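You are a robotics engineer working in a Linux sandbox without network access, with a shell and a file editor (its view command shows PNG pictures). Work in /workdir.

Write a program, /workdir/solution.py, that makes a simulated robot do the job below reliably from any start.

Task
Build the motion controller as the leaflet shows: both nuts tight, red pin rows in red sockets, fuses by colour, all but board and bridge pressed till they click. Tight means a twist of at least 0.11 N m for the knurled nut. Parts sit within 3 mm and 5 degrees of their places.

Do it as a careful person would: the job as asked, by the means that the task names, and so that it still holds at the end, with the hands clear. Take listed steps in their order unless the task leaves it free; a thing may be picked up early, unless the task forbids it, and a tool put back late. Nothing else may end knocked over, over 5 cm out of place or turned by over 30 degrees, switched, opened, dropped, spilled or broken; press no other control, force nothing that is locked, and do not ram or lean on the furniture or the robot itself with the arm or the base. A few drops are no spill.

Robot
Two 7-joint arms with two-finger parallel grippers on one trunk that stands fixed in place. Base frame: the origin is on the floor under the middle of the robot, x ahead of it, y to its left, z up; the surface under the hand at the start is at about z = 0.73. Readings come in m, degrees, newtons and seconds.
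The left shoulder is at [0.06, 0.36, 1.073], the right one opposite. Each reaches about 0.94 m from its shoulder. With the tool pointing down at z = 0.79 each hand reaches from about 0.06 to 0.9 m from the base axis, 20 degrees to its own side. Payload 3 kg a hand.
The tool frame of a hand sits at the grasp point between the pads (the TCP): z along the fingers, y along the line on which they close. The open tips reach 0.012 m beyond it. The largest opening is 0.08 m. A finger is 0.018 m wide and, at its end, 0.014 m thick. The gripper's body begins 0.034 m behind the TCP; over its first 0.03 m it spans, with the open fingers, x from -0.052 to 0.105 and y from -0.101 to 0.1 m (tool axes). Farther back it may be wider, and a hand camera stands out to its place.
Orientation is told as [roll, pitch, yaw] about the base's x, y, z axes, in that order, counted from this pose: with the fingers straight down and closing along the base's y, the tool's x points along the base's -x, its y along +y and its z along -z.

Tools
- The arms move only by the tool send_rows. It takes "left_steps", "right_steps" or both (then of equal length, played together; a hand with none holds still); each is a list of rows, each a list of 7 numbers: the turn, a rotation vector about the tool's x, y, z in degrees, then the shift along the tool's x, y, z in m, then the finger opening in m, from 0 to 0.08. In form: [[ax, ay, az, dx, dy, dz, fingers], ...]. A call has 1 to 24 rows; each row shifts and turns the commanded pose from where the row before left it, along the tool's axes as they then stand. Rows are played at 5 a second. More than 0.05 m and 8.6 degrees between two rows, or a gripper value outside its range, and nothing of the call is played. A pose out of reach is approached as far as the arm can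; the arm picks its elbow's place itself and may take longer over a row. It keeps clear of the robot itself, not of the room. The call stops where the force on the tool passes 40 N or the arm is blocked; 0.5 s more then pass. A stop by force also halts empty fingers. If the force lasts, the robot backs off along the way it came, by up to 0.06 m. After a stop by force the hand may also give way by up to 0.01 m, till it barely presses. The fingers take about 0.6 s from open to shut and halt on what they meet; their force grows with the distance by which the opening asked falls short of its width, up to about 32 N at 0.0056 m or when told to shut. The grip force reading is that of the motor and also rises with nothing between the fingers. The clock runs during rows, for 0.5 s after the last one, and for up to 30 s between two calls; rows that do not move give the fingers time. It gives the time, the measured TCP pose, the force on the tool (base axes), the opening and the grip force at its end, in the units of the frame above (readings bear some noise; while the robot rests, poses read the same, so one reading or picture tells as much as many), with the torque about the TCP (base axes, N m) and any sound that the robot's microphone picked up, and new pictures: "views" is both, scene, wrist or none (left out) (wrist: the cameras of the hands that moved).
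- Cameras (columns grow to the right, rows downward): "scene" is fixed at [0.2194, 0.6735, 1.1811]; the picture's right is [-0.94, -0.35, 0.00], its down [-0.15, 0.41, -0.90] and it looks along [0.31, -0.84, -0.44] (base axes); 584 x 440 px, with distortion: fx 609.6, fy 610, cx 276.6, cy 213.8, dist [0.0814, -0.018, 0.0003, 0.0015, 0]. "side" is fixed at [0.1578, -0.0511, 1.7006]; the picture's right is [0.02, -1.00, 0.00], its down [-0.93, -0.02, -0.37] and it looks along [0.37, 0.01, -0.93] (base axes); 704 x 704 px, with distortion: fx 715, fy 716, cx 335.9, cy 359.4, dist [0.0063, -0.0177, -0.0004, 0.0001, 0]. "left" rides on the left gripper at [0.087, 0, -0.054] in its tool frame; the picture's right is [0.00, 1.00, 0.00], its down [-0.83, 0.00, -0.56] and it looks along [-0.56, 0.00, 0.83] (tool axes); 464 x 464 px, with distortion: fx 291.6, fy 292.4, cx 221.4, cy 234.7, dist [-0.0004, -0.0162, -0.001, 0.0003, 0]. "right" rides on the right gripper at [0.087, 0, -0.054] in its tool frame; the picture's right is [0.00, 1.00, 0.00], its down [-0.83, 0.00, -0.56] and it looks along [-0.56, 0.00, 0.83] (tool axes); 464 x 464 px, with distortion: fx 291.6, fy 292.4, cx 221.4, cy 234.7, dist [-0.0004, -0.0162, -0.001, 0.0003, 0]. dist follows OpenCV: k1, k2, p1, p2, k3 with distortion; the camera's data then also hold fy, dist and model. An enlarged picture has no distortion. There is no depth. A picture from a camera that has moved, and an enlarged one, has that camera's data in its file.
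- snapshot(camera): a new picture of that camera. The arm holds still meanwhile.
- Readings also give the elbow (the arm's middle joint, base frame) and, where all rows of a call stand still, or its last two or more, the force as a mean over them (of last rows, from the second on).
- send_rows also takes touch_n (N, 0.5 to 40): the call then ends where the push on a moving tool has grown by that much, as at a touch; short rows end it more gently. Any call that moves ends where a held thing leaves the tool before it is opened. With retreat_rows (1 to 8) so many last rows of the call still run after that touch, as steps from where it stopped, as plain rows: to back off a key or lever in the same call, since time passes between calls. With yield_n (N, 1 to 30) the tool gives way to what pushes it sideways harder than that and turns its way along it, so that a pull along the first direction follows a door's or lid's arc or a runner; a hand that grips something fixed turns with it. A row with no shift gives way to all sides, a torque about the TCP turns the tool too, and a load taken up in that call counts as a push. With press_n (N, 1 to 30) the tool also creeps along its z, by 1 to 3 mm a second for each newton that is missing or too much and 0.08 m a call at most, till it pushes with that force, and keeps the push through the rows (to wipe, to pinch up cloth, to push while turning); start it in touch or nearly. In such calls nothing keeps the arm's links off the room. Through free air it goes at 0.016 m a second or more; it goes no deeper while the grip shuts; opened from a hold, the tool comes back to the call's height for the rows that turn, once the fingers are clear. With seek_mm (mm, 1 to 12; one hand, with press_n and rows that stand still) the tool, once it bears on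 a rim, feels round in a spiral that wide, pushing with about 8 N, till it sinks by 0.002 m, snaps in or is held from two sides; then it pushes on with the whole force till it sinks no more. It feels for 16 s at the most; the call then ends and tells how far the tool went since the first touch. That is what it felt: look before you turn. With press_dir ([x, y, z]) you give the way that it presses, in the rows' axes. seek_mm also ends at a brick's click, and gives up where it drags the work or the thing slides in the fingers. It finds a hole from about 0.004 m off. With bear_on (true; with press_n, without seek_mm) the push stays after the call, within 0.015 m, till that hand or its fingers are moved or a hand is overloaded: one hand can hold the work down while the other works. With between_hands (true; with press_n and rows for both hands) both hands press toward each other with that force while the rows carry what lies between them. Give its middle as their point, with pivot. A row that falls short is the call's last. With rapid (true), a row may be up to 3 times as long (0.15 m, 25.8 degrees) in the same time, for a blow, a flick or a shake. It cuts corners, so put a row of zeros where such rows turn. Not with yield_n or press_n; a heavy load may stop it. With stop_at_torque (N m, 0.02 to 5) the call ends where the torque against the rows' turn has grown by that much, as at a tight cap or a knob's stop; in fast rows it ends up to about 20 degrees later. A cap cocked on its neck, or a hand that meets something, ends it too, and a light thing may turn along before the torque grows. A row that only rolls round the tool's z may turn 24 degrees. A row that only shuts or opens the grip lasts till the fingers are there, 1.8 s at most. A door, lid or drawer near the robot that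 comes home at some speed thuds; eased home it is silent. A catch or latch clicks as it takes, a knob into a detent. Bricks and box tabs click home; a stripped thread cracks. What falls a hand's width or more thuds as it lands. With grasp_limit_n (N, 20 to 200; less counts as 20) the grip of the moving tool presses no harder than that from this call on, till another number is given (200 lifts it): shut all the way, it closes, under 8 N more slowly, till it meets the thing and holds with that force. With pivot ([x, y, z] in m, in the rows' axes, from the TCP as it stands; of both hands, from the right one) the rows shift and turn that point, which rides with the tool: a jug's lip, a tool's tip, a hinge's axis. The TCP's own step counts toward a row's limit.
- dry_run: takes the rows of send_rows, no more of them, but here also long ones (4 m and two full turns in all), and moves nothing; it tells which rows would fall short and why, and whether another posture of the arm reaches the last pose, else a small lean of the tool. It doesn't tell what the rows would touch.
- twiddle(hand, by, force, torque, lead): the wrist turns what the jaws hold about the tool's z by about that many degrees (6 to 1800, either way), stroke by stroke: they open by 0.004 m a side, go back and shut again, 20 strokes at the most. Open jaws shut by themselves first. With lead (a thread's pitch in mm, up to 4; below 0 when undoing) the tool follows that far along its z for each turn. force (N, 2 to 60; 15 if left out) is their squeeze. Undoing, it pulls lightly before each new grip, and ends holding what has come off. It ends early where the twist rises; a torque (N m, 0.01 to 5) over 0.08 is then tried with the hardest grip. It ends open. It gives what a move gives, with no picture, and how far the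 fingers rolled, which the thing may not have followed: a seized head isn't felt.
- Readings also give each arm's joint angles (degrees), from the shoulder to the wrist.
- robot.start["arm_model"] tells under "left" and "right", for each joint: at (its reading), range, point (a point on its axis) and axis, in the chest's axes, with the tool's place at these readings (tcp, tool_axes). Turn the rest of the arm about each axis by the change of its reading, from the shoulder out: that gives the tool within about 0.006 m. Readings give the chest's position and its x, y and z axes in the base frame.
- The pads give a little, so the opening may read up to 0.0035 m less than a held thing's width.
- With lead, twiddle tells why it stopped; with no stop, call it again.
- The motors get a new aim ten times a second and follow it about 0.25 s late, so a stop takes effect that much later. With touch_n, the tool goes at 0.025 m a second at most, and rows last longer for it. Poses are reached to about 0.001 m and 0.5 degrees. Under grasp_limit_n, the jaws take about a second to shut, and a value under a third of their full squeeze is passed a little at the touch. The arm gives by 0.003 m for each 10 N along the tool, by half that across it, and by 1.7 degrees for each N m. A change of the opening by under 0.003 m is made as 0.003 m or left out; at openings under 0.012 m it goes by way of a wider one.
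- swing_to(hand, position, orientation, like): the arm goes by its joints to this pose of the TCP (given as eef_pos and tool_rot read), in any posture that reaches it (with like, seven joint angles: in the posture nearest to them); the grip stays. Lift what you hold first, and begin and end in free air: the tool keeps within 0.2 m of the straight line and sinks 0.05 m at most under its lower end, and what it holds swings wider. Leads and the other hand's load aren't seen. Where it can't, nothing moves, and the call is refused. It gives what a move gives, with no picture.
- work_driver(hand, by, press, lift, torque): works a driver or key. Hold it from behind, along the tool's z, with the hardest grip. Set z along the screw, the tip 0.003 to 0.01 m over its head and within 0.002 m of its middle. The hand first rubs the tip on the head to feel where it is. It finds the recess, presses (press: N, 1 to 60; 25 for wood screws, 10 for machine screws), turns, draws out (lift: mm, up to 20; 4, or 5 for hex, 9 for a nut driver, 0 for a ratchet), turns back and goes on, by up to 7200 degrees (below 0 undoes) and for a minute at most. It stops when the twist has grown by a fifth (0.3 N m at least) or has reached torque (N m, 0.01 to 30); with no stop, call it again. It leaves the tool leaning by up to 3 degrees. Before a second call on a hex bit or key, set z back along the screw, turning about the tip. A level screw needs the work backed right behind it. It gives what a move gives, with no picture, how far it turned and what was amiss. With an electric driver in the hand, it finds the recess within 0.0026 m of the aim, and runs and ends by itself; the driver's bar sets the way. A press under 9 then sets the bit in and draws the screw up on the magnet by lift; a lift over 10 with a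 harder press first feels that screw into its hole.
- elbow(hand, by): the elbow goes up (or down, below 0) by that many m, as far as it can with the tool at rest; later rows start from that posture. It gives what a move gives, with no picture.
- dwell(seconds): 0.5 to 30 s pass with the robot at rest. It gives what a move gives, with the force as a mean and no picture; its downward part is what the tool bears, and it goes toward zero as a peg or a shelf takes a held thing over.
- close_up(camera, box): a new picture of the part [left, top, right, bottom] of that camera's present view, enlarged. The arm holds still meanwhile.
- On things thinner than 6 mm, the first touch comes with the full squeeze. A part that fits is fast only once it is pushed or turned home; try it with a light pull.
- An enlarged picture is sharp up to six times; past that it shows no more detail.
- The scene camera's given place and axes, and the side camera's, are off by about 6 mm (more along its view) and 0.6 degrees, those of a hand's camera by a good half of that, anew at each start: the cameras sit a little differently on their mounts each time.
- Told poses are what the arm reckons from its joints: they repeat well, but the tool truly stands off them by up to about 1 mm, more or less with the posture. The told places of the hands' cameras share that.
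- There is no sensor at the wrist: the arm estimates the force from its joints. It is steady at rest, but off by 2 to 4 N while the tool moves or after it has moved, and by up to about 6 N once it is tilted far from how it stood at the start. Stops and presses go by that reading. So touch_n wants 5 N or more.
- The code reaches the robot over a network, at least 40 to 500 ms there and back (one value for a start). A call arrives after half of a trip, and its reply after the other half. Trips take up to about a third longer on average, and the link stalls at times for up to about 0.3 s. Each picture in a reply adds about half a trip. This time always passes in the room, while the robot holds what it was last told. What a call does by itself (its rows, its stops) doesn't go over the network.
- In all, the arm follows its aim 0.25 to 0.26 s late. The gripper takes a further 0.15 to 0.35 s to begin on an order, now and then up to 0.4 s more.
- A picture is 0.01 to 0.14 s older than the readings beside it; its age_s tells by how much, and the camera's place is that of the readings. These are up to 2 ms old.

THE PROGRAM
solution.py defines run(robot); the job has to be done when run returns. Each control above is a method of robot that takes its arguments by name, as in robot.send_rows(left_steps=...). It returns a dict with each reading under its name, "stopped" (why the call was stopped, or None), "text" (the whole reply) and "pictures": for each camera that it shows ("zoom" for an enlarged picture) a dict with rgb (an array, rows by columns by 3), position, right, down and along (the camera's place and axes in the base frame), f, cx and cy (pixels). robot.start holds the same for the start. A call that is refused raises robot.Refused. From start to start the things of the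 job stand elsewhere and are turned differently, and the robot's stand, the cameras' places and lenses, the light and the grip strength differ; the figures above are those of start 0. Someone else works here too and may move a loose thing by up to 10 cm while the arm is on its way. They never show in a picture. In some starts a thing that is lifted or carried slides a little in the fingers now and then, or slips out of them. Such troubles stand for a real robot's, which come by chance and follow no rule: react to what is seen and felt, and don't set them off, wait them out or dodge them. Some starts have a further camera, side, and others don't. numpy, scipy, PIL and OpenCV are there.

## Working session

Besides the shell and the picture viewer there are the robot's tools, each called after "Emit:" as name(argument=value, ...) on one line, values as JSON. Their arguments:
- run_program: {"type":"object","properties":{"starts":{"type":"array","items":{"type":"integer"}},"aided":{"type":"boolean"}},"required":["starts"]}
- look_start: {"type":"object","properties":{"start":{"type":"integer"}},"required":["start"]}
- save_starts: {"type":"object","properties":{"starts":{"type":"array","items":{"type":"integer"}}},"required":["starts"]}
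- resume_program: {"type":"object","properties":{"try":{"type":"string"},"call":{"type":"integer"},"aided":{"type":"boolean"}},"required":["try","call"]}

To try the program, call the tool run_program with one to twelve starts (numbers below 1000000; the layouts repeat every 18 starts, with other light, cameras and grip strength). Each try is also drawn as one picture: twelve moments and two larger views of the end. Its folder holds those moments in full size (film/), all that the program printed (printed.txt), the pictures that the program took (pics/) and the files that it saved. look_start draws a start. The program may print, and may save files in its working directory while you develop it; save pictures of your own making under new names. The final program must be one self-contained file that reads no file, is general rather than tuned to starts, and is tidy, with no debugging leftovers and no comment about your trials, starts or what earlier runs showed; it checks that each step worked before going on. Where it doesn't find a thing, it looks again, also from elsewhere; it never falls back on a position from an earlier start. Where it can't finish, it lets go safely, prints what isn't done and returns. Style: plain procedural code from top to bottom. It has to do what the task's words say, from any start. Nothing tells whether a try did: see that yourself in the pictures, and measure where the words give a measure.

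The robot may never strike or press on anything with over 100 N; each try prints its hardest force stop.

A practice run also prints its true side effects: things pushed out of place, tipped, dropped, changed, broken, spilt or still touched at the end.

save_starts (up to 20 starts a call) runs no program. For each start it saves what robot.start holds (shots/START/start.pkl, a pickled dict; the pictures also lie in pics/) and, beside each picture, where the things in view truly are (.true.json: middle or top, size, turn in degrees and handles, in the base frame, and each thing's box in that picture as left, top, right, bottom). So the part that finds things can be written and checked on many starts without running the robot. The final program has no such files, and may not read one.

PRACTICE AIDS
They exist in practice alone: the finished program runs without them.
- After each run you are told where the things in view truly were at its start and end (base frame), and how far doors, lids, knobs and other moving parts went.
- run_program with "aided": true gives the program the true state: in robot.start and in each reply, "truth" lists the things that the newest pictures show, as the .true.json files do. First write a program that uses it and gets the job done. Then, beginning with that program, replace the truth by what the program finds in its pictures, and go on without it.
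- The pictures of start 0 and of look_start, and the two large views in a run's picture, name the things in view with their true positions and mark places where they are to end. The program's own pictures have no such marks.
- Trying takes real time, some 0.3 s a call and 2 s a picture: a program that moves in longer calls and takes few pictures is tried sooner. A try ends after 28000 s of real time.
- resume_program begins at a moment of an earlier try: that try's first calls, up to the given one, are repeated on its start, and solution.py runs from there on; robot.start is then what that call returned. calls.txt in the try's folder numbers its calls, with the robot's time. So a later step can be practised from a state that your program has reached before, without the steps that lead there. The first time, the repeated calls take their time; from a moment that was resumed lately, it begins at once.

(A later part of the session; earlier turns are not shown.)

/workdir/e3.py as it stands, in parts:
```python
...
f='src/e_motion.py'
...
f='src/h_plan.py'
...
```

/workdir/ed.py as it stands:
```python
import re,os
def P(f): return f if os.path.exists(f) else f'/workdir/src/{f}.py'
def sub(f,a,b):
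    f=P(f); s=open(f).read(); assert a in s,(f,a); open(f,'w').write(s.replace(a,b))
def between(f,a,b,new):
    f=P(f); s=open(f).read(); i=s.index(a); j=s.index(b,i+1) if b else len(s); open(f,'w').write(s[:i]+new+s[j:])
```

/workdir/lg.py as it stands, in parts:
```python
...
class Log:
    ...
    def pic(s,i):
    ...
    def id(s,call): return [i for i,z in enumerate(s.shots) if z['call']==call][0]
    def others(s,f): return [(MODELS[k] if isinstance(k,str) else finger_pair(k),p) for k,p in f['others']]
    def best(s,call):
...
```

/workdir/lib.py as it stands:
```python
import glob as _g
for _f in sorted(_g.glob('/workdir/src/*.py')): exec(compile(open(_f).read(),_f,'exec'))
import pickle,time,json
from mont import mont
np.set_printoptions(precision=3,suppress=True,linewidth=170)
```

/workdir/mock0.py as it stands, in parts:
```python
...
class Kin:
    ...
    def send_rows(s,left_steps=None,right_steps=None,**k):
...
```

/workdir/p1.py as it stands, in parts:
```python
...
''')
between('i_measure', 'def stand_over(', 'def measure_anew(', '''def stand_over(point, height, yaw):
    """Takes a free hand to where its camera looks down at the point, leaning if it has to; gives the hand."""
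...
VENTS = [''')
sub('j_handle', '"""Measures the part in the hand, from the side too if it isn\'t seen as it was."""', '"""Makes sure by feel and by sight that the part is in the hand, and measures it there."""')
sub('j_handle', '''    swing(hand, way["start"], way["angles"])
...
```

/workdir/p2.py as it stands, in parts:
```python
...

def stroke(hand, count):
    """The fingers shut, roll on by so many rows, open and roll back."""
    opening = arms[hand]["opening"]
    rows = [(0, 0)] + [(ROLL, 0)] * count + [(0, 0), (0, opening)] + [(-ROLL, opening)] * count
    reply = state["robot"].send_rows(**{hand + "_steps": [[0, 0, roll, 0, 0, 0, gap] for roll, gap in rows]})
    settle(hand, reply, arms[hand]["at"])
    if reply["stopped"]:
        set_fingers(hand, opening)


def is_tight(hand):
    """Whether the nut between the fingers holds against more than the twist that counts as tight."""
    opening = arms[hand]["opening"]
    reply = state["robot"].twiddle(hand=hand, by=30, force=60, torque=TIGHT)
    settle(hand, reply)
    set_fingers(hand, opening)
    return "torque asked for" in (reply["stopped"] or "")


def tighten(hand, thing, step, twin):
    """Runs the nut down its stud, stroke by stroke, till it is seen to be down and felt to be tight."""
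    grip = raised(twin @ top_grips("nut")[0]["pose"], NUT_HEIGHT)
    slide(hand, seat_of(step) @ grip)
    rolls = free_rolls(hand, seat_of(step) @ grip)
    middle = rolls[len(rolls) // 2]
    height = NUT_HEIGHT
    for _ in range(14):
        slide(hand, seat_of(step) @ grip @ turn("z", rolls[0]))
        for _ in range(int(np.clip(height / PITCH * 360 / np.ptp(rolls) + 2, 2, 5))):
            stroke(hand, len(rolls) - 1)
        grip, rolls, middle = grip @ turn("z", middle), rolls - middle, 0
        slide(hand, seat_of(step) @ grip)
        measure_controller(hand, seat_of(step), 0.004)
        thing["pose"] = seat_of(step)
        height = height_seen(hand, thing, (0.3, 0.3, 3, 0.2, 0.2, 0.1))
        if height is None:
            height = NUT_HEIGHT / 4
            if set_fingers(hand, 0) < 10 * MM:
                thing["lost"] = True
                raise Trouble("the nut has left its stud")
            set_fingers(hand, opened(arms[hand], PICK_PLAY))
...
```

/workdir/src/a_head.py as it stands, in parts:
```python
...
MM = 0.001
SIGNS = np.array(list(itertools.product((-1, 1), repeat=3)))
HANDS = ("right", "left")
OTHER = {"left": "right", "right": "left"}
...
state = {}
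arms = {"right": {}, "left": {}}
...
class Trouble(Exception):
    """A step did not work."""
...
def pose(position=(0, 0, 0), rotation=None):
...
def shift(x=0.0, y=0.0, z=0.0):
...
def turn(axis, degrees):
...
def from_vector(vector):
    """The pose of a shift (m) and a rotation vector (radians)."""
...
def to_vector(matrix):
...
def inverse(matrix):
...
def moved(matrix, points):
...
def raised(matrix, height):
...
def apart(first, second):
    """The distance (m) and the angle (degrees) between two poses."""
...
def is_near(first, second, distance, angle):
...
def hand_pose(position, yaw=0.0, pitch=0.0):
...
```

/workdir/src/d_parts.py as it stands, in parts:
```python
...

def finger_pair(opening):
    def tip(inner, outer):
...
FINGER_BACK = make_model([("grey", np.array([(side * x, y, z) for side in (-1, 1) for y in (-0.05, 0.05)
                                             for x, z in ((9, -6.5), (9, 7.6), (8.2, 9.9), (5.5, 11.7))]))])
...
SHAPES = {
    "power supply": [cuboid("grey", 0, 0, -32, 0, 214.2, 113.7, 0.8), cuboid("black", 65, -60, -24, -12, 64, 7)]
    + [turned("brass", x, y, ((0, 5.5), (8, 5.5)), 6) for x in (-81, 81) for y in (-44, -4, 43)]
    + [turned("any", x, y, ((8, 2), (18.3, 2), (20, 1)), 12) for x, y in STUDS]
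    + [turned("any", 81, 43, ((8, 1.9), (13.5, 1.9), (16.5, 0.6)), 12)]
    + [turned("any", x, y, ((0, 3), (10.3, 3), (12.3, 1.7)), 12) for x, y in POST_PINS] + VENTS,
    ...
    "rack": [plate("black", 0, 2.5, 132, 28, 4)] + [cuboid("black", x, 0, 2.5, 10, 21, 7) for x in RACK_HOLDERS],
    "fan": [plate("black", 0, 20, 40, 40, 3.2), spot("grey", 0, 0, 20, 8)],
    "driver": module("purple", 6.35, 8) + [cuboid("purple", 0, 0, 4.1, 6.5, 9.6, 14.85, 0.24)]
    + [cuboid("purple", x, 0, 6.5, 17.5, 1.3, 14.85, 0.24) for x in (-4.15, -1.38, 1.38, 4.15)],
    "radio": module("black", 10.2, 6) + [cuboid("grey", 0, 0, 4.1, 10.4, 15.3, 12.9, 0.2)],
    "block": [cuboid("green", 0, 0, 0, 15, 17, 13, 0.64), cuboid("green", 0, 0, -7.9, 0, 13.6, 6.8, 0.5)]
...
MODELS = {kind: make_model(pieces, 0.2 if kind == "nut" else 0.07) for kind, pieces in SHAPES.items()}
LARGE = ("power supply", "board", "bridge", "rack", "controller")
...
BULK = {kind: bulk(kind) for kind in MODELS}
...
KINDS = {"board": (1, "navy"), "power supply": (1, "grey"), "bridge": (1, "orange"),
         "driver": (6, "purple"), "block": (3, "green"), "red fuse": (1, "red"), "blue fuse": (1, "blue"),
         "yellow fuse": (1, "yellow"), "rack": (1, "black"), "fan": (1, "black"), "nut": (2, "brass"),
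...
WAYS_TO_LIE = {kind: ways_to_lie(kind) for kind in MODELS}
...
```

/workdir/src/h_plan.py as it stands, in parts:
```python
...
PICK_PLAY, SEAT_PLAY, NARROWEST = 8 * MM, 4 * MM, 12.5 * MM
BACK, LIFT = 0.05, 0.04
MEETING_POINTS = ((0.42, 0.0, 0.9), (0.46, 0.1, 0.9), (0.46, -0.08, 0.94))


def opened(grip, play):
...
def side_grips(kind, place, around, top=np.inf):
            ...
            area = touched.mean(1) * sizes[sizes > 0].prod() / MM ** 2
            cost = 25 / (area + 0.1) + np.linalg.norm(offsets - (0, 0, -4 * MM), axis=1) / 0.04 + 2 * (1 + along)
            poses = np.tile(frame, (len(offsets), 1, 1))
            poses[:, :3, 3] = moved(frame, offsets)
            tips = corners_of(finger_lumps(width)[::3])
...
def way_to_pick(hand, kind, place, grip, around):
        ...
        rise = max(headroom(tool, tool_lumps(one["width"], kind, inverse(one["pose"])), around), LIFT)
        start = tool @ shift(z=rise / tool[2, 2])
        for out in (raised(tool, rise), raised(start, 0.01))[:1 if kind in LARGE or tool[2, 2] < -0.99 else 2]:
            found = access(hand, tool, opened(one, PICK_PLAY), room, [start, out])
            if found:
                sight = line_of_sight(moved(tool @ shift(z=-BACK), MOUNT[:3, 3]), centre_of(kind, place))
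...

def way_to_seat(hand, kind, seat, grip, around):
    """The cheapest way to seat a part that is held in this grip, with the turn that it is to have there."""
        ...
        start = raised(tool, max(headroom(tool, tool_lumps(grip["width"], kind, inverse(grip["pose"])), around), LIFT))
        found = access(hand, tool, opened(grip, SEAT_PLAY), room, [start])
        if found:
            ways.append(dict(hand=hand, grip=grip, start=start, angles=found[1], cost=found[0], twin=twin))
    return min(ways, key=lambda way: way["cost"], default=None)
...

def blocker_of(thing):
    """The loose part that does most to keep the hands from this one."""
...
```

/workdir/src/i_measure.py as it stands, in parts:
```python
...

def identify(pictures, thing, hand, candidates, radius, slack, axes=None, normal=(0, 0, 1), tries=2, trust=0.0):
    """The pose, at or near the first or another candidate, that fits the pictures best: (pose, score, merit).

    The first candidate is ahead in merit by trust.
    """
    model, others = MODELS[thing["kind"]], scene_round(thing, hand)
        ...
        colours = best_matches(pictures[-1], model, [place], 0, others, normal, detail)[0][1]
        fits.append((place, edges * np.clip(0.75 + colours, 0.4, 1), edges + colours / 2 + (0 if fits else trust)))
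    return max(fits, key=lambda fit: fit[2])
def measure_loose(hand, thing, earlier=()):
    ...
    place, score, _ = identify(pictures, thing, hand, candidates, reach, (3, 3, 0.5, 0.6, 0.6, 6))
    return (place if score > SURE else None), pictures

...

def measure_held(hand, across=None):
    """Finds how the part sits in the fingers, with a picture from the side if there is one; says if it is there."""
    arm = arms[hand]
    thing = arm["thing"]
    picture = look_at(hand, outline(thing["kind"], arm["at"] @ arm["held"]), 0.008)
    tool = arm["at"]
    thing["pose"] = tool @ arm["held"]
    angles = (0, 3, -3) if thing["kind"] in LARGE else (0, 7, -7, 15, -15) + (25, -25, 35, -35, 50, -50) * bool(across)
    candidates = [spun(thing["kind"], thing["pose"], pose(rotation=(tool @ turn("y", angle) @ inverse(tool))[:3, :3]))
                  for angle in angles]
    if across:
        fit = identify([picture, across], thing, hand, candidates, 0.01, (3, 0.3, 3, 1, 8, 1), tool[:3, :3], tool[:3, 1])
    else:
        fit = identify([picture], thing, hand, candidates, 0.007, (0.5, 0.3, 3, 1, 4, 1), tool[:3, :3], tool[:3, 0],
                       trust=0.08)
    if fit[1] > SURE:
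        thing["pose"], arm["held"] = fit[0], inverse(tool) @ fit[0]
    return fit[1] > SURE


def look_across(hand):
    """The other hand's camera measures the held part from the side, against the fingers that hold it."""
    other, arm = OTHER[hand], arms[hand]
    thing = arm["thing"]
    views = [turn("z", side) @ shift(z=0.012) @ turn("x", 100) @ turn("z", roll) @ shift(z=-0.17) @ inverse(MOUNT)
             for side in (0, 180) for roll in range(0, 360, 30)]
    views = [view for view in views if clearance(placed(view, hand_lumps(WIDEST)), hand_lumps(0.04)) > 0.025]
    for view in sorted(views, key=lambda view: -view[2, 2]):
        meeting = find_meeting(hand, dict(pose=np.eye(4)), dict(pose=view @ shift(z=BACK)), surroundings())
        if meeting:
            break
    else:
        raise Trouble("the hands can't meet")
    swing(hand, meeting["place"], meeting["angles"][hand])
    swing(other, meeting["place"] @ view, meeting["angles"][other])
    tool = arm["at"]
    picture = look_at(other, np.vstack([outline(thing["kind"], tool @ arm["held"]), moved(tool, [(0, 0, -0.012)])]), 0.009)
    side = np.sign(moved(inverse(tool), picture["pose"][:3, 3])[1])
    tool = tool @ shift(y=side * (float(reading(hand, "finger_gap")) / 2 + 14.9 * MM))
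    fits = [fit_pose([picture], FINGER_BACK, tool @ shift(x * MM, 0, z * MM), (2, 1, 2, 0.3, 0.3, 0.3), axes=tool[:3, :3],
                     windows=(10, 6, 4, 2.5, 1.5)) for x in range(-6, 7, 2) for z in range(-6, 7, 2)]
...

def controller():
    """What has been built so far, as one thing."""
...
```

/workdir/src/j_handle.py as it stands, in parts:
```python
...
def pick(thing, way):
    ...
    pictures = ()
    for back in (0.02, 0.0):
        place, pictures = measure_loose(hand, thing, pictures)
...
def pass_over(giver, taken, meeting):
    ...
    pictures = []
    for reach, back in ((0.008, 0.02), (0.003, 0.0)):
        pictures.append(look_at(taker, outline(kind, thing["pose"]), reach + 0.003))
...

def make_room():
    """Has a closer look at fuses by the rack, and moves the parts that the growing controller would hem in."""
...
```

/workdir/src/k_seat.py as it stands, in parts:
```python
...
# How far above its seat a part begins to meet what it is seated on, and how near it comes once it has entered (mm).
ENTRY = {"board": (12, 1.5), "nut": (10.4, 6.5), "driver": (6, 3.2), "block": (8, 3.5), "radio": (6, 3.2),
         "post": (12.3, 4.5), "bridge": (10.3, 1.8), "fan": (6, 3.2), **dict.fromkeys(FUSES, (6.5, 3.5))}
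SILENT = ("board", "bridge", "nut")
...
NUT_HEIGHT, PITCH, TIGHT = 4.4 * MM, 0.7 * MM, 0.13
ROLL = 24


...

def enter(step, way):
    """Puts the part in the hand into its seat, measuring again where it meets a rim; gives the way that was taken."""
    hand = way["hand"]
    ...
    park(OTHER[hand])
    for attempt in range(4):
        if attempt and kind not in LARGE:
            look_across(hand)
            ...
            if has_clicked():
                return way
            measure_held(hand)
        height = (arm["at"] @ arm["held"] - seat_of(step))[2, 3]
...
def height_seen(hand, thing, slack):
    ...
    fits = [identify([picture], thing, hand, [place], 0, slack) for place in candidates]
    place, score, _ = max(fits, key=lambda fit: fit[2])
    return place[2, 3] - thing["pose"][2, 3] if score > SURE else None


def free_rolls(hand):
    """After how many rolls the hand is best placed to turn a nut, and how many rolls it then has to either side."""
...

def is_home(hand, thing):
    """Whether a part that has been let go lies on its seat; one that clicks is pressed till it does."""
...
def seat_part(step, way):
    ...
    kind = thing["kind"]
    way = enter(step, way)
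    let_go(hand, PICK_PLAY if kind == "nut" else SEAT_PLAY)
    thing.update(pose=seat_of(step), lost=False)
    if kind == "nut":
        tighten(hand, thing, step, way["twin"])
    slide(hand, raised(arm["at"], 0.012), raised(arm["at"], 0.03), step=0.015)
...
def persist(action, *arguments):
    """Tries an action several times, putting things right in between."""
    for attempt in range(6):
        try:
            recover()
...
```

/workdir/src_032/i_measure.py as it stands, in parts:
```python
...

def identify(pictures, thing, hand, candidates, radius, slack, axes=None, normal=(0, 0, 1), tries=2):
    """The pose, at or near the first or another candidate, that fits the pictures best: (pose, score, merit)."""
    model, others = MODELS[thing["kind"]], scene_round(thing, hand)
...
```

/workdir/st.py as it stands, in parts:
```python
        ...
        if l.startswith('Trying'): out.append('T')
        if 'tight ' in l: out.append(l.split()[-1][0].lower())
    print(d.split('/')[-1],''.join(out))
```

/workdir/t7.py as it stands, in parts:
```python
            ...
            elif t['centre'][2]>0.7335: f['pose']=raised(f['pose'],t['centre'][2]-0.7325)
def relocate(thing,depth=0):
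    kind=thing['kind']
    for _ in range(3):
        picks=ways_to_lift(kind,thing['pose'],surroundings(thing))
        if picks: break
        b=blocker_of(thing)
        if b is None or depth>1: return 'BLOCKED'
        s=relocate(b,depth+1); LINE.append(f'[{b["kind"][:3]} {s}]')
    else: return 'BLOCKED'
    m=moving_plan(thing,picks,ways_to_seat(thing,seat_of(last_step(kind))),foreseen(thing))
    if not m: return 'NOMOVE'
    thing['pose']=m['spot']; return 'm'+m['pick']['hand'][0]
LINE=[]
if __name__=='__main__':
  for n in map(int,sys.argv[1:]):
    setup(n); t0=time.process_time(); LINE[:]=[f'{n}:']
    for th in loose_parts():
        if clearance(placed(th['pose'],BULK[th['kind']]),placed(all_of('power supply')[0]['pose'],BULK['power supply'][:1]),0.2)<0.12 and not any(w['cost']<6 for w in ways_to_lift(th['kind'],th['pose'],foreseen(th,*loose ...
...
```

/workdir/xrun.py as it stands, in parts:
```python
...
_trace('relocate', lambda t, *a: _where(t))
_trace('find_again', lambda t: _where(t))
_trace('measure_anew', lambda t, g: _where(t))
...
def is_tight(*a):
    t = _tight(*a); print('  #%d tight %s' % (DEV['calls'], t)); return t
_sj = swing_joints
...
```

```bash
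cd /workdir && cp -r src src_036 && cat > p4.py <<'E'
from ed import *
# models
sub('d_parts','''    "fan": [plate("black", 0, 20, 40, 40, 3.2), spot("grey", 0, 0, 20, 8)],
''','''    "fan": [fan_quarter(x, y) for x, y, _ in SIGNS[::2]] + [spot("grey", 0, 0, 18.7, 8.2)],
''')
sub('d_parts','def finger_pair(opening):','''def fan_quarter(x, y):
    """A quarter of the fan, whose top falls towards the label in its middle."""
    colour, points = plate("black", 0, 20, 40, 40, 3.2)
    inner = [(20, 0, 0), (20, 0, 20), (0, 20, 0), (0, 20, 20), (0, 0, 0), (0, 0, 15)]
    return colour, np.vstack([points[(points[:, :2] > 0).all(1)], inner]) * (x, y, 1)


def finger_pair(opening):''')
sub('d_parts','cuboid("grey", 0, 0, 4.1, 10.4, 15.3, 12.9, 0.2)','cuboid("grey", 0, 0, 4.1, 10.6, 15.9, 12.9, 0.2)')
# measuring
sub('i_measure','''    return (place if score > SURE else None), pictures''','''    return (place if score > (0.7 * SURE if earlier else SURE) else None), pictures''')
sub('i_measure','''normal=(0, 0, 1), tries=2, trust=0.0):
    """The pose, at or near the first or another candidate, that fits the pictures best: (pose, score, merit).

    The first candidate is ahead in merit by trust.
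    """''','''normal=(0, 0, 1), tries=2):
    """The pose, at or near the first or another candidate, that fits the pictures best: (pose, score, merit)."""''')
sub('i_measure','edges + colours / 2 + (0 if fits else trust)','edges + colours / 2')
sub('i_measure','''    place, score, _ = max(fits, key=lambda fit: fit[2])
    thing["pose"] = place if''','''    place, score, _ = max(fits, key=lambda fit: fit[2] + 0.04 * (fit[0][2, :3] @ guess[2, :3]))
    thing["pose"] = place if''')
between('i_measure','def measure_held','def controller','''def measure_held(hand, across=None):
    """Finds how the part sits in the fingers; says whether it is there.

    A picture from the side, whose pose is given in the tool's frame, makes this more exact.
    """
    arm = arms[hand]
    thing = arm["thing"]
    picture = look_at(hand, outline(thing["kind"], arm["at"] @ arm["held"]), 0.008)
    tool, axes = arm["at"], arm["at"][:3, :3]
    thing["pose"] = tool @ arm["held"]
    angles = (0, 3, -3) if thing["kind"] in LARGE else (0, 7, -7, 15, -15) + (25, -25, 35, -35, 50, -50) * bool(across)
    candidates = [spun(thing["kind"], thing["pose"], pose(rotation=axes) @ turn("y", angle) @ pose(rotation=axes.T))
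                  for angle in angles]
    if across:
        pictures = [picture, dict(across, pose=tool @ across["pose"])]
        fit = identify(pictures, thing, hand, candidates, 0.01, (3, 0.3, 3, 1, 8, 1), axes, axes[:, 1])
    else:
        kept = identify([picture], thing, hand, candidates, 0, (0.3, 0.3, 0.7, 1, 1, 1), axes)
        slid = identify([picture], thing, hand, candidates, 0.007, (0.5, 0.3, 3, 1, 4, 1), axes, axes[:, 0])
        fit = slid if slid[2] > kept[2] + 0.1 or kept[1] <= SURE else kept
    if fit[1] > SURE:
        thing["pose"], arm["held"] = fit[0], inverse(tool) @ fit[0]
    return fit[1] > SURE


def look_across(hand):
    """The other hand's camera measures the held part from the side, against the fingers that hold it."""
    other, arm = OTHER[hand], arms[hand]
    thing = arm["thing"]
    views = [turn("z", side) @ shift(z=0.012) @ turn("x", 100) @ turn("z", roll) @ shift(z=-0.17) @ inverse(MOUNT)
             for side in (0, 180) for roll in range(0, 360, 30)]
    views = [view for view in views if clearance(placed(view, hand_lumps(WIDEST)), hand_lumps(0.04)) > 0.025]
    for view in sorted(views, key=lambda view: -view[2, 2]):
        meeting = find_meeting(hand, dict(pose=np.eye(4)), dict(pose=view @ shift(z=BACK)), surroundings())
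        if meeting:
            break
    else:
        raise Trouble("the hands can't meet")
    swing(hand, meeting["place"], meeting["angles"][hand])
    swing(other, meeting["place"] @ view, meeting["angles"][other])
    tool = arm["at"]
    picture = look_at(other, np.vstack([outline(thing["kind"], tool @ arm["held"]), moved(tool, [(0, 0, -0.012)])]), 0.009)
    side = np.sign(moved(inverse(tool), picture["pose"][:3, 3])[1])
    back = shift(y=side * (float(reading(hand, "finger_gap")) / 2 + 14.9 * MM))
    fits = [fit_pose([picture], FINGER_BACK, tool @ back @ shift(x * MM, 0, z * MM), (2, 8, 2, 0.3, 0.3, 0.3),
                     axes=tool[:3, :3], windows=(10, 6, 4, 2.5, 1.5)) for x in range(-6, 7, 2) for z in range(-6, 7, 2)]
    seen, share = max(fits, key=lambda fit: fit[1])
    found = share > SURE and measure_held(hand, dict(picture, pose=back @ inverse(seen) @ picture["pose"]))
    park(other)
    if not found:
        check_held(hand)


''')
# grips and seats
sub('h_plan','''+ 2 * (1 + along)
''','''+ 2 * (1 + along)
            cost += 2 * (axis == "z")
''')
sub('h_plan','''        found = access(hand, tool, opened(grip, SEAT_PLAY), room, [start])
        if found:
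''','''        found = access(hand, tool, opened(grip, SEAT_PLAY), room, [start])
        if found and (kind != "nut" or can_turn(hand, seat, tool, opened(grip, SEAT_PLAY), room)):
''')
sub('h_plan','def way_to_seat(','''def can_turn(hand, seat, tool, opening, around):
    """Whether the fingers stand in front of the nut and behind it, where there is room, and can roll both ways."""
    tool = raised(tool, 0.01)
    return (abs(tool[:3, 1] @ seat[:3, 1]) > 0.99
            and access(hand, tool, opening, around, [tool @ turn("z", ROLLS * ROLL * way) for way in (-1, 1)]))


def way_to_seat(''')
sub('h_plan','BACK, LIFT = 0.05, 0.04\n','BACK, LIFT = 0.05, 0.04\n# A nut is turned in strokes of so many steps, of so many degrees, to either side.\nROLLS, ROLL = 2, 24\n')
sub('k_seat','ROLL = 24\n','')
sub('k_seat','"radio": (6, 3.2)','"radio": (6.7, 3.2)')
sub('k_seat','(6.5, 3.5))}','(6.8, 3.5))}')
sub('k_seat','for attempt in range(4):\n        if attempt and','for attempt in range(6):\n        if attempt and')
between('k_seat','def free_rolls','def is_home','''def stroke(hand, count):
    """Turns the nut between the fingers by that many strokes."""
    opening = arms[hand]["opening"]
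    back = [(-ROLL, opening)] * ROLLS
    rows = back + [(0, opening), (0, 0)] + [(ROLL, 0)] * 2 * ROLLS + [(0, 0), (0, opening)] + back
    steps = [[0, 0, roll, 0, 0, 0, gap] for roll, gap in rows] * count
    settle(hand, state["robot"].send_rows(**{hand + "_steps": steps}))
    if state["reply"]["stopped"]:
        set_fingers(hand, opening)


def is_tight(hand):
    """Whether the nut between the fingers holds against more than the twist that counts as tight."""
    opening = arms[hand]["opening"]
    reply = state["robot"].twiddle(hand=hand, by=30, force=60, torque=TIGHT)
    settle(hand, reply)
    set_fingers(hand, opening)
    return "torque asked for" in (reply["stopped"] or "")


def tighten(hand, thing, step):
    """Runs the nut down its stud, stroke by stroke, till it is seen to be down and felt to be tight."""
    arm = arms[hand]
    opening = arm["opening"]
    grip = min((raised(top_grips("nut")[0]["pose"] @ side, NUT_HEIGHT) for side in (np.eye(4), HALF_TURN)),
               key=lambda one: apart(seat_of(step) @ one, arm["at"])[1])
    slide(hand, seat_of(step) @ grip)
    height = NUT_HEIGHT
    for _ in range(16):
        for _ in range(int(min(height / PITCH * 90 / (ROLL * ROLLS) + 1.5, 4))):
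            if not is_near(arm["at"], seat_of(step) @ grip, 0.8 * MM, 5):
                slide(hand, seat_of(step) @ grip)
            stroke(hand, 2)
        measure_controller(hand, seat_of(step), 0.004)
        thing["pose"] = seat_of(step)
        height = height_seen(hand, thing, (0.3, 0.3, 3, 0.2, 0.2, 0.1))
        slide(hand, seat_of(step) @ grip)
        if height is None:
            gap = set_fingers(hand, 0)
            set_fingers(hand, opening)
            if gap < 10 * MM:
                thing["lost"] = True
                raise Trouble("the nut has left its stud")
        height = max(height or 0, 0)
        if height < 1.2 * MM and is_tight(hand):
            return
    state["undone"].append("the tightening of a nut")


''')
sub('k_seat','''    way = enter(step, way)
    let_go(hand, PICK_PLAY if kind == "nut" else SEAT_PLAY)''','''    enter(step, way)
    let_go(hand, SEAT_PLAY)''')
sub('k_seat','tighten(hand, thing, step, way["twin"])','tighten(hand, thing, step)')
sub('k_seat','measuring again where it meets a rim; gives the way that was taken."""','measuring again where it meets a rim."""')
sub('k_seat','                return way\n','                return\n')
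sub('k_seat','            return way\n','            return\n')
sub('xrun.py',"print('  #%d tight %s' % (DEV['calls'], t))","print('  #%d tight %s' % (DEV['calls'], t), delta(at, arms[a[0]]['at']))")
sub('xrun.py',"    t = _tight(*a);","    at = arms[a[0]]['at']; t = _tight(*a);")
sub('st.py',"l.split()[-1][0].lower()","l.split()[2][0].lower()")
E
python3 p4.py && export OMP_NUM_THREADS=1 && cat > f3.py <<'E'
from lg import *
L=Log('033_start8')
for call in (791,793,810,814):
    p=L.pic(L.id(call)); f=L.best(call); P=f['out'][0]
    if P[2,2]<0: P=P@shift(z=0.02)@turn('x',180)
    out=[]
    for Q in (P,P@shift(z=0.02)@turn('x',180)):
        Q,s=fit_pose([p],MODELS['fan'],Q,(3,3,0.3,0.3,0.3,3),L.others(f)); c=best_matches(p,MODELS['fan'],[Q],0,L.others(f),detail=50)[0][1]; out+=[s,c,s+c/2]
    print(call,np.round(out,2))
print(len(WAYS_TO_LIE['fan']))
E
python3 f3.py; (timeout 550 python3 t7.py 0 5 9 13)
```

```text
791 [0.9  0.83 1.31 0.87 0.67 1.2 ]
793 [0.86 0.59 1.16 0.91 0.47 1.15]
810 [0.68 0.59 0.97 0.66 0.46 0.9 ]
814 [0.98 0.94 1.45 0.97 0.85 1.4 ]
3
0: boa:R0 nut:R1 nut:R1 dri:R>4 dri:R>4 dri:L>4 dri:R>4 dri:R>3 dri:L>3 red:R>6 blu:mrL>6 yel:mrL>6(8s) blo:L>4 blo:L>4 [pos mr] blo:mrL>5(20s) rad:R4l18 pos:R2l15 pos:R0 bri:R1 fan:R2 80s
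5: boa:L1 nut:R2 nut:R1 dri:R>2 dri:R>3 dri:L>4 dri:R>4 dri:mrR>3 dri:mlR>3 red:mrL>6 blu:R>6 yel:R>6 blo:L>4 blo:mrL>4 blo:mrL>4 rad:BLOCKEDBLOCKEDBLOCKEDNOPLAN pos:R0 pos:R0 bri:L1 fan:L4l15 68s
9: [pos mr] [yel mr] [fan mr] early blu BLOCKED boa:L1 nut:R1 nut:R1 dri:L>6 dri:R>3 dri:L>4 dri:L>5 dri:L>3 dri:mrL>3 [blo mr] [red BLOCKED] [red BLOCKED] [red BLOCKED] [blu BLOCKED] [red BLOCKED] [red BLOCKED] [red BLOCKED] [blu BLOCKED] [red BLOCKED] [red BLOCKED] [red BLOCKED] [blu BLOCKED] [red BLOCKED] [red BLOCKED] [red BLOCKED] [blu BLOCKED] [red BLOCKED] [red BLOCKED] [red BLOCKED] [blu BLOCKED] [red BLOCKED] [red BLOCKED] [red BLOCKED] [blu BLOCKED] [red BLOCKED] [red BLOCKED] [red BLOCKED] [blu BLOCKED] [red BLOCKED] [red BLOCKED] [red BLOCKED] [blu BLOCKED] red:BLOCKEDBLOCKEDBLOCKEDNOPLAN(14s) blu:BLOCKEDBLOCKEDBLOCKEDNOPLAN yel:L>6 blo:L>3 blo:mrL>3 blo:mlR>4 rad:R2 pos:R0 pos:R0 bri:R0 fan:R1 80s
13: early blu mr boa:R0 nut:R1 nut:R1 dri:L>3 dri:L>4 dri:L>5 dri:L>5 dri:L>5 dri:L>4 [blo mr] [yel mr] red:BLOCKEDBLOCKEDBLOCKEDNOPLAN(9s) blu:L>6 yel:L>5 blo:R>5 blo:L>3 blo:mrL>4 rad:R1 pos:R0 pos:R0 bri:R1 fan:R1 43s
```

```bash
cd /workdir && ls shots/5/pics shots/9/pics | head -20; cat truth.py | head -30; export OMP_NUM_THREADS=1; cat > f4.py <<'E'
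from t7 import *
def top(n,c,half=0.13,size=600):
    im=np.full((size,size,3),235,np.uint8); k=size/2/half
    px=lambda P: np.int32(np.c_[size/2-(P[:,1]-c[1])*k,size/2-(P[:,0]-c[0])*k])
    for l in state['room'][1:]:
        C=corners_of(l[None]); cv2.fillConvexPoly(im,cv2.convexHull(px(C)),(190,190,190))
    for t in things:
        m=MODELS[t['kind']]
        for col,P in sorted(SHAPES[t['kind']],key=lambda s:moved(t['pose'],s[1]*MM)[:,2].max()):
            cc=dict(red=(0,0,220),blue=(220,60,0),yellow=(0,200,220),green=(0,160,0),purple=(160,0,160),black=(30,30,30),grey=(150,150,150),navy=(100,30,30),orange=(0,120,250),brass=(0,150,180)).get(col,(100,100,100))
            h=cv2.convexHull(px(moved(t['pose'],P*MM))); cv2.fillConvexPoly(im,h,cc); cv2.polylines(im,[h],True,(255,255,255))
    cv2.putText(im,f'{n} at {np.round(c,3)} +-{half}',(5,15),0,0.5,(0,0,0)); return im
if __name__=='__main__':
    ims=[]
    for n,kind in ((5,'radio'),(9,'red fuse'),(13,'red fuse')):
        setup(n); t=all_of(kind)[0]; ims.append(top(n,t['pose'][:2,3],size=480)); print(n,t['pose'][:3,3].round(3),t['pose'][2,:3].round(2), 'wall',corners_of(state['wall'])[:,1].max().round(3))
    cv2.imwrite('v/a.jpg',np.hstack(ims))
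E
python3 f4.py
```

```text
shots/5/pics:
000_left.json
000_left.png
000_left.true.json
000_right.json
000_right.png
000_right.true.json
000_scene.json
000_scene.png
000_scene.true.json
000_side.json
000_side.png
000_side.true.json

shots/9/pics:
000_left.json
000_left.png
000_left.true.json
000_right.json
000_right.png
import json,glob
def things(s):
    out=[]
    for f in sorted(glob.glob(f'/workdir/shots/{s}/pics/*.true.json')):
        for t in json.load(open(f))['things']:
            if not any(o['name']==t['name'] and o['centre']==t['centre'] for o in out): out.append(t)
    return out
if __name__=='__main__':
    for s in range(18):
        T=things(s)
        print(s,' | '.join(f"{t['name'].split()[0][:5]} {t['centre'][0]:.2f},{t['centre'][1]:.2f} y{t['yaw']:.0f} t{t['tilt']}" for t in sorted(T,key=lambda t:t['name'])))
    print({(t['name'],tuple(t['size'])) for s in range(18) for t in things(s)})
5 [ 0.407 -0.502  0.736] [0. 0. 1.] wall -0.536
9 [ 0.597 -0.465  0.732] [0.   1.   0.03] wall -0.532
13 [ 0.753 -0.478  0.732] [0.   1.   0.03] wall -0.534
```

View /workdir/v/a.jpg

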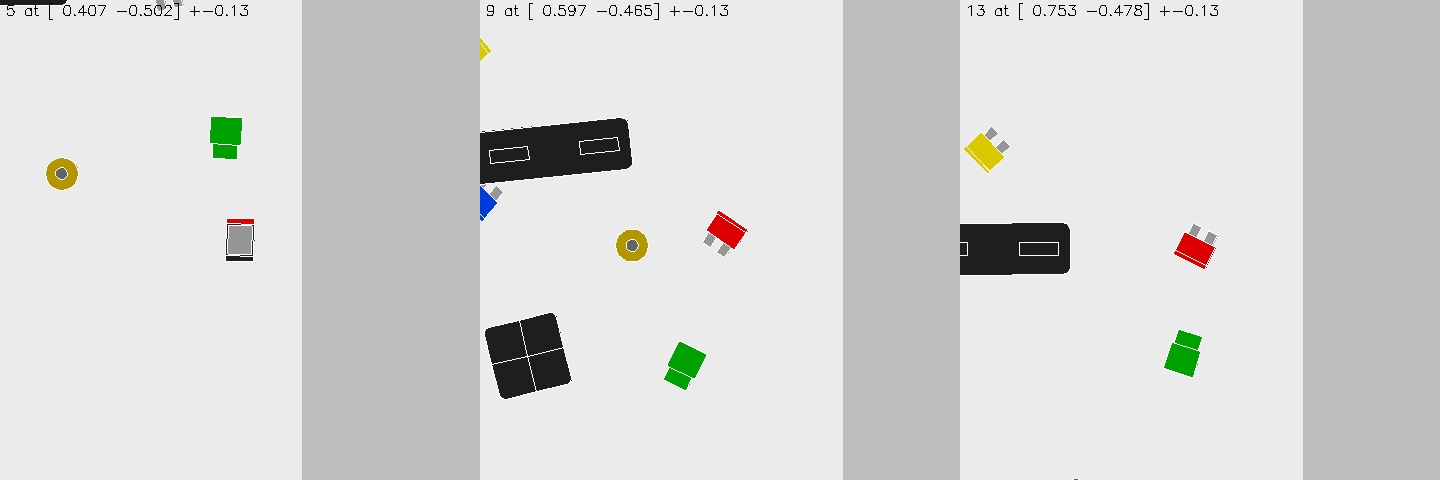

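```bash
cd /workdir && export OMP_NUM_THREADS=1; cat > f5.py <<'E'
from f4 import *
np.set_printoptions(precision=1, suppress=True, linewidth=170)
setup(5); t=all_of('radio')[0]; around=surroundings(t)
c=t['pose'][:3,3]
for yaw in (90,-90):
  for lean in (0,15,30,45,55):
    tool=pose((c[0],c[1],0.73+0.006))@turn('x',-lean)@hand_pose((0,0,0.008),yaw)
    L=placed(tool,tool_lumps(0.031)); 
    P=all_postures('right',tool)
    print(yaw,lean,'tool',(np.array([clearance(l[None],around[1:],0.05) for l in L])/MM),'postures',len(P), (arm_room('right',P,around).max()/MM).round(1) if len(P) else '')
setup(9); t=all_of('blue fuse')[0]; print(t['pose']); cv2.imwrite('v/a.jpg',top(9,t['pose'][:2,3],0.16,640))
E
python3 f5.py
```

```text
90 0 tool [ 23.3  22.3  21.3  11.5   8.5  19.6   8.3   5.3  49.3 -30.7 -27. ] postures 117 -32.7
90 15 tool [ 22.6  26.5  28.9  11.5   6.2  15.8  21.2  22.1  35.9 -30.7 -27. ] postures 144 18.8
90 30 tool [ 22.5  31.1  36.8  11.5   5.2  12.3  23.1  34.1  20.6  -9.3 -26.7] postures 210 30.0
90 45 tool [23.1 35.8 44.3 11.5  5.1 10.  20.7 27.8  8.3 18.7  0.6] postures 159 24.3
90 55 tool [23.9 38.8 48.9 11.5  5.1  9.1 19.8 15.2  5.5 37.9 18.8] postures 130 0.7
-90 0 tool [ 11.5   8.5  19.6  23.3  22.3  21.3   8.3   5.3 -22.7  50.   41.6] postures 66 -32.7
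-90 15 tool [11.5  6.2 15.8 22.6 26.5 28.9 21.2 22.1 -7.5 38.1 18.6] postures 86 18.8
-90 30 tool [11.5  5.2 12.3 22.5 31.1 36.8 23.1 34.1 10.3 19.3  9.5] postures 105 30.0
-90 45 tool [11.5  5.1 10.  23.1 35.8 44.3 20.7 27.8 29.3 15.5  9.5] postures 93 28.7
-90 55 tool [11.5  5.1  9.1 23.9 38.8 48.9 19.8 15.2 42.1 15.5 15.2] postures 80 11.0
[[-0.7  0.  -0.7  0.6]
 [-0.7 -0.   0.7 -0.3]
 [-0.   1.   0.   0.7]
 [ 0.   0.   0.   1. ]]
```

View /workdir/v/a.jpg

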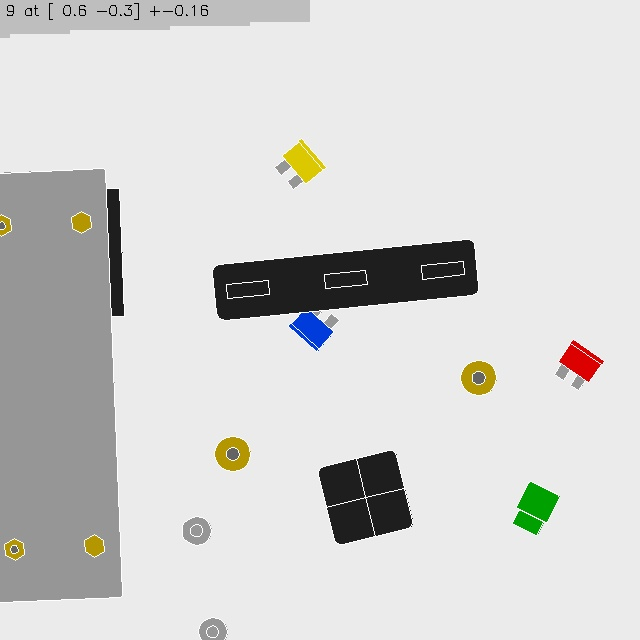

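```bash
cd /workdir && export OMP_NUM_THREADS=1; cat > f5.py <<'E'
from f4 import *
np.set_printoptions(precision=2, suppress=True, linewidth=170)
setup(5); t=all_of('radio')[0]; around=surroundings(t); kind='radio'; place=t['pose']
print(place)
for g in top_grips('radio'):
    tool=place@g['pose']; L=placed(tool,tool_lumps(opened(g,PICK_PLAY)))
    c=np.array([clearance(l[None],around,0.05) for l in L])/MM
    if c.min()>-12: print(g['width'],tool[:3,2],c.round(1), way_to_pick('right',kind,place,g,around) is not None)
print(len(ways_to_lift(kind,place,around)))
print([ (x['kind'],x['pose'][:2,3]) for x in things if x['pose'][1,3]<-0.4])
E
python3 f5.py
```

```text
[[-1.   -0.03  0.    0.41]
 [ 0.03 -1.    0.   -0.5 ]
 [ 0.    0.    1.    0.74]
 [ 0.    0.    0.    1.  ]]
0.0234 [-0.01 -0.26 -0.97] [ 7.1 12.1 23.1  7.1 25.2 29.1 18.1 19.  -8.4 43.6 23.4] False
0.0234 [-0.01 -0.5  -0.87] [ 6.7  9.9 19.6  6.7 22.7 33.5 29.6 35.1  8.8 21.9  7.3] False
0
[('block', array([ 0.46, -0.49])), ('red fuse', array([ 0.54, -0.46])), ('nut', array([ 0.44, -0.41])), ('radio', array([ 0.41, -0.5 ]))]
```

```bash
cd /workdir && export OMP_NUM_THREADS=1; cat >> f5.py <<'E'
g=[g for g in top_grips('radio') if abs((place@g['pose'])[1,2]+0.5)<0.02 and g['width']>0.02]
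for g in g:
    tool=place@g['pose']; rise=max(headroom(tool,tool_lumps(g['width'],kind,inverse(g['pose'])),around),LIFT); start=tool@shift(z=rise/tool[2,2])
    room=np.vstack([around,PARKED_ARM['left']])
    for sh in (0,.1,.25,.5,.75,1):
        p=tool@from_vector(sh*to_vector(inverse(tool)@start)); print(sh,(np.array([clearance(l[None],room,0.05) for l in placed(p,tool_lumps(0.0314))])/MM).round(1))
    P,c=good_postures('right',tool,room); print(rise,len(P),P[:3],c[:3])
E
python3 f5.py | tail -n +9
```

```text
0 [ 6.7  9.9 19.6  6.7 22.7 33.5 29.6 35.1  8.8 21.9  7.3]
0.1 [11.5 17.1 28.2 14.5 30.5 41.  35.2 39.6 13.3 29.1 11.4]
0.25 [17.  29.5 41.5 26.2 42.  47.7 42.  46.4 20.  38.1 22.1]
0.5 [34.9 50.  50.  44.4 50.  50.  50.  50.  31.3 39.6 27. ]
0.75 [50.  50.  50.  50.  50.  50.  50.  50.  42.5 46.8 32.1]
1 [50.  50.  50.  50.  50.  50.  50.  50.  50.  50.  42.1]
0.07781551045704216 37 [[  51.78   44.19  -41.7  -154.88   48.53  180.96  104.78]
 [  52.46   44.85  -41.65 -154.26   52.52  180.3   101.62]
 [  51.23   43.63  -41.91 -155.47   44.54  181.5   107.95]] [1.8  1.8  1.81]
0 [  6.7  22.7  33.5   6.7   9.9  19.6  29.6  35.1  25.4 -10.5 -27. ]
0.1 [ 14.5  30.5  41.   11.5  17.1  28.2  35.2  39.6  28.9  -6.  -23.5]
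0.25 [ 26.2  42.   47.7  17.   29.5  41.5  42.   46.4  37.1   0.7 -16.8]
0.5 [44.4 50.  50.  34.9 50.  50.  50.  50.  50.  12.  -5.5]
0.75 [50.  50.  50.  50.  50.  50.  50.  50.  50.  23.2  5.7]
1 [50.  50.  50.  50.  50.  50.  50.  50.  50.  34.4 16.9]
0.07781551045704216 28 [[  49.9    42.01  -43.98 -157.45   27.77  182.89  -58.76]
 [  50.72   43.06  -42.33 -156.12   39.74  182.02  -68.23]
 [  57.06   48.86  -43.44 -151.72   67.66  175.88  -89.95]] [1.55 1.56 2.11]
```

```bash
cd /workdir && export OMP_NUM_THREADS=1; cat >> f5.py <<'E'
    for a in P[::6]:
        q=a; out=[]
        for sh in (.25,.5,.75,1):
            p=tool@from_vector(sh*to_vector(inverse(tool)@start)); q=follow('right',q,p); out.append(None if q is None else (q.round(0).tolist(),round(arm_room('right',q,room)/MM)))
        print(a.round(0),out[1],out[3])
    out=raised(tool,rise); print('OUT',len(all_postures('right',out)),len(all_postures('right',start)),clearance(placed(out,tool_lumps(0.0314)),room))
    break
E
python3 f5.py | tail -n 9
```

```text
 [  51.23   43.63  -41.91 -155.47   44.54  181.5   107.95]] [1.8  1.8  1.81]
[  52.   44.  -42. -155.   49.  181.  105.] ([69.0, 42.0, -56.0, -159.0, 46.0, 172.0, 109.0], 30) ([87.0, 44.0, -70.0, -161.0, 44.0, 161.0, 111.0], -18)
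[  50.   43.  -43. -157.   37.  182.  114.] ([68.0, 40.0, -56.0, -160.0, 38.0, 173.0, 115.0], 30) ([86.0, 41.0, -71.0, -162.0, 36.0, 164.0, 117.0], -1)
[  60.   51.  -45. -151.   72.  173.   87.] ([76.0, 51.0, -58.0, -156.0, 65.0, 164.0, 95.0], 0) ([90.0, 51.0, -70.0, -159.0, 56.0, 156.0, 103.0], -51)
[  74.   66.  -54. -149.   88.  156.   80.] ([83.0, 62.0, -61.0, -154.0, 77.0, 153.0, 89.0], -28) ([94.0, 61.0, -71.0, -158.0, 68.0, 147.0, 96.0], -73)
[-111.  -60.  129. -150.   84.  163.   81.] ([-100.0, -58.0, 120.0, -155.0, 73.0, 157.0, 91.0], -17) ([-88.0, -57.0, 110.0, -158.0, 64.0, 150.0, 98.0], -66)
[-123.  -49.  136. -152.   68.  176.   89.] ([-106.0, -49.0, 123.0, -156.0, 61.0, 166.0, 98.0], 7) ([-90.0, -51.0, 110.0, -159.0, 56.0, 156.0, 103.0], -51)
[-128.  -44.  138. -155.   49.  181.  105.] ([-111.0, -42.0, 124.0, -159.0, 46.0, 172.0, 109.0], 30) ([-93.0, -44.0, 110.0, -161.0, 44.0, 161.0, 111.0], -18)
OUT 60 52 0.008804959230391077
```

```bash
cd /workdir && cat > p5.py <<'E'
from ed import *
sub('h_plan','''        start = tool @ shift(z=rise / tool[2, 2])
        for out in (raised(tool, rise), raised(start, 0.01))[:1 if kind in LARGE or tool[2, 2] < -0.99 else 2]:
            found = access(hand, tool, opened(one, PICK_PLAY), room, [start, out])
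''','''        back, near, up = tool @ shift(z=rise / tool[2, 2]), tool @ shift(z=-NEAR), raised(tool, rise)
        routes = ((back, up), (back, raised(back, 0.01)), (raised(near, up[2, 3] - near[2, 3]), up))
        for start, out in routes[:1 if kind in LARGE or tool[2, 2] < -0.99 else 3]:
            found = access(hand, tool, opened(one, PICK_PLAY), room, [start, out] + [near] * (start is not back))
''')
sub('h_plan','BACK, LIFT = 0.05, 0.04','BACK, NEAR, LIFT, RAKE = 0.05, 0.02, 0.04, 0.06')
sub('j_handle','for back in (0.02, 0.0):','for back in (NEAR, 0.0):')
sub('j_handle','((0.008, 0.02), (0.003, 0.0))','((0.008, NEAR), (0.003, 0.0))')
between('h_plan','def blocker_of',None,'''def neighbours(thing):
    """The loose parts that may keep the hands from this one, the likeliest first."""
    lumps = placed(thing["pose"], BULK[thing["kind"]])
    gaps = [(clearance(lumps, placed(other["pose"], BULK[other["kind"]]), 0.12), other)
            for other in loose_parts() if other is not thing]
    return [other for gap, other in sorted(gaps, key=lambda pair: pair[0] - 0.07 * (pair[1]["kind"] == "post"))
            if gap < 0.12][:4]


def way_to_push(thing, heading, around):
    """How the shut fingers can come down behind a part and draw it over the table, in this direction."""
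    own, way = placed(thing["pose"], BULK[thing["kind"]]), heading[:3, 0]
    centre = centre_of(thing["kind"], thing["pose"])
    choices = itertools.product((0.8 * MM, 3.2 * MM), (0, 180, 90, 270), (0, 15, 30, 45), HANDS)
    for height, spin, lean, hand in sorted(choices, key=lambda one: one[0] / MM + one[1] % 180 / 45 + one[2] / 15):
        tool = pose(centre) @ heading @ turn("y", lean) @ hand_pose((0, 0, 0), spin)
        tool = raised(tool, state["table"] + height - corners_of(placed(tool, finger_lumps(0)))[:, 2].min())
        behind = np.array([pose(-way * gap * MM) @ tool for gap in range(60)])
        tool = behind[np.argmax(clearance(placed(behind, finger_lumps(0)), own) > 2.5 * MM)]
        rise = max(headroom(tool, tool_lumps(0), np.vstack([around, own])), LIFT)
        start, end = tool @ shift(z=rise / tool[2, 2]), pose(way * RAKE) @ tool
        found = access(hand, tool, 0, np.vstack([around, PARKED_ARM[OTHER[hand]]]), [start, end, raised(end, rise)])
        if found and clearance(placed(np.array([tool, start]), tool_lumps(0)), own).min() > 0:
            return dict(hand=hand, start=start, angles=found[1], tool=tool, end=end, way=way)
    return None


def raking_plan(thing):
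    """A way to draw a part that the fingers can't grip where it lies to a place where they can."""
    kind, around = thing["kind"], surroundings(thing)
    headings = [turn("z", angle) for angle in range(0, 360, 15)]
    paths = [[pose(heading[:3, 0] * RAKE * share) @ raised(thing["pose"], 3 * MM) for share in (0.25, 0.5, 0.75, 1)]
             for heading in headings]
    room = clearance(placed(np.array(paths), BULK[kind]), around[1:], 0.1)
    for index in np.argsort(-room.sum(1)) if kind not in LARGE else ():
        plan = room[index].min() > 2 * MM and way_to_push(thing, headings[index], around)
        if plan and ways_to_lift(kind, raised(paths[index][-1], -3 * MM), around):
            return plan
    return None
''')
between('j_handle','def relocate','def make_room','''def rake(thing, plan):
    """Draws a part over the table with the shut fingers, and looks where it has come to lie."""
    hand = plan["hand"]
    swing(hand, plan["start"], plan["angles"], WIDEST / 2)
    place, _ = measure_loose(hand, thing)
    if place is not None and is_near(nearest_twin(thing["kind"], place, thing["pose"]), thing["pose"], 0.005, 15):
        change = pose(centre_of(thing["kind"], place) - centre_of(thing["kind"], thing["pose"]))
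        set_fingers(hand, 0)
        slide(hand, change @ plan["tool"] @ shift(z=-NEAR))
        slide(hand, change @ plan["tool"], change @ plan["end"], step=0.005, touch_n=8)
        slide(hand, pose(-plan["way"] * 0.008) @ arms[hand]["at"], raised(arms[hand]["at"], LIFT))
        thing["pose"] = pose(plan["way"] * (RAKE - 0.005)) @ place
    if not measure_anew(thing, thing["pose"]):
        find_again(thing)


def make_way(thing, depth):
    """Frees a part that can't be gripped: moves the one that hems it in, or draws it out. Says if it found a way."""
    near = neighbours(thing) if depth < 2 else []
    blockers = (other for other in near if ways_to_lift(thing["kind"], thing["pose"], surroundings(thing, other)))
    blocker = next(blockers, None)
    plan = None if blocker else raking_plan(thing)
    if plan:
        rake(thing, plan)
    elif near:
        relocate(blocker or near[0], depth + 1)
    return bool(plan or near)


def relocate(thing, depth=0):
    """Moves a part to where there is a plan for it."""
    kind = thing["kind"]
    for _ in range(5):
        picks = ways_to_lift(kind, thing["pose"], surroundings(thing))
        plan = picks and moving_plan(thing, picks, ways_to_seat(thing, seat_of(last_step(kind))), foreseen(thing))
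        if plan and pick(thing, plan["pick"]):
            return put_down(plan)
        if not plan and not make_way(thing, depth):
            break
    thing["lost"] = True
    raise Trouble(f"the {kind} can't be moved")


''')
between('t7.py','def relocate','LINE=[]','''def relocate(thing,depth=0):
    kind=thing['kind']
    for _ in range(4):
        picks=ways_to_lift(kind,thing['pose'],surroundings(thing))
        if picks: break
        near=neighbours(thing) if depth<2 else []
        b=next((o for o in near if ways_to_lift(kind,thing['pose'],surroundings(thing,o))),None)
        p=None if b else raking_plan(thing)
        if p: thing['pose']=pose(p['way']*0.055)@thing['pose']; LINE.append(f'[RAKE {p["way"].round(1)} {p["tool"][:3,2].round(1)} {p["tool"][2,3]:.3f}]'); continue
        if not near: return 'BLOCKED'
        b=b or near[0]
        s=relocate(b,depth+1); LINE.append(f'[{b["kind"][:3]} {s}]')
    else: return 'BLOCKED'
    m=moving_plan(thing,picks,ways_to_seat(thing,seat_of(last_step(kind))),foreseen(thing))
    if not m: return 'NOMOVE'
    thing['pose']=m['spot']; return 'm'+m['pick']['hand'][0]
''')
sub('xrun.py',"_trace('find_again'","_trace('rake', lambda t, p: _where(t))\n_trace('find_again'")
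E
python3 p5.py; export OMP_NUM_THREADS=1; (timeout 550 python3 t7.py 5 13 > v/o1.txt 2>&1 &) ; timeout 550 python3 t7.py 9 1; sleep 5; cat v/o1.txt
```

```text
9: [RAKE [-0.3  1.   0. ] [-0. -0. -1.] 0.745] early blu mr boa:L1 nut:R1 nut:R1 dri:L>4 dri:R>3 dri:L>5 dri:L>5 dri:L>3 dri:mrL>3(9s) [RAKE [1.  0.3 0. ] [-0.2 -0.1 -1. ] 0.746] red:mrL>6(10s) blu:R>6 yel:R>6 blo:mrL>3 blo:mrL>3 blo:mlR>3 rad:R2 pos:R0 pos:R0 bri:R0 fan:R1 79s
1: early blu mr boa:R0 nut:R1 nut:mlR1 dri:R>3 dri:L>4 dri:R>4 dri:L>4 dri:R>3 dri:L>3 red:R>6 blu:R>6 yel:mrL>6 blo:L>4 blo:L>8 blo:mrL>4 rad:R5l33 pos:R1 pos:R0 bri:R0 fan:R4l15 62s
5: boa:L1 nut:R2 nut:R1 dri:R>2 dri:R>3 dri:L>4 dri:R>4 dri:mrR>3 dri:mlR>3 red:mrL>6 blu:R>6 yel:R>6 blo:L>4 blo:mrL>3 blo:mrL>4 rad:mrL1 pos:R0 pos:R0 bri:L1 fan:L4l15 71s
13: early blu mr boa:R0 nut:R1 nut:R1 dri:L>3 dri:L>4 dri:L>5 dri:L>5 dri:L>5 dri:L>4 [RAKE [-0.5  0.9  0. ] [ 0.4 -0.6 -0.7] 0.748] red:mrR>6(9s) blu:L>6 yel:R>7l15 blo:R>5 blo:mrL>3 blo:mrL>4 rad:R1 pos:R0 pos:R0 bri:R1 fan:R1 44s
```

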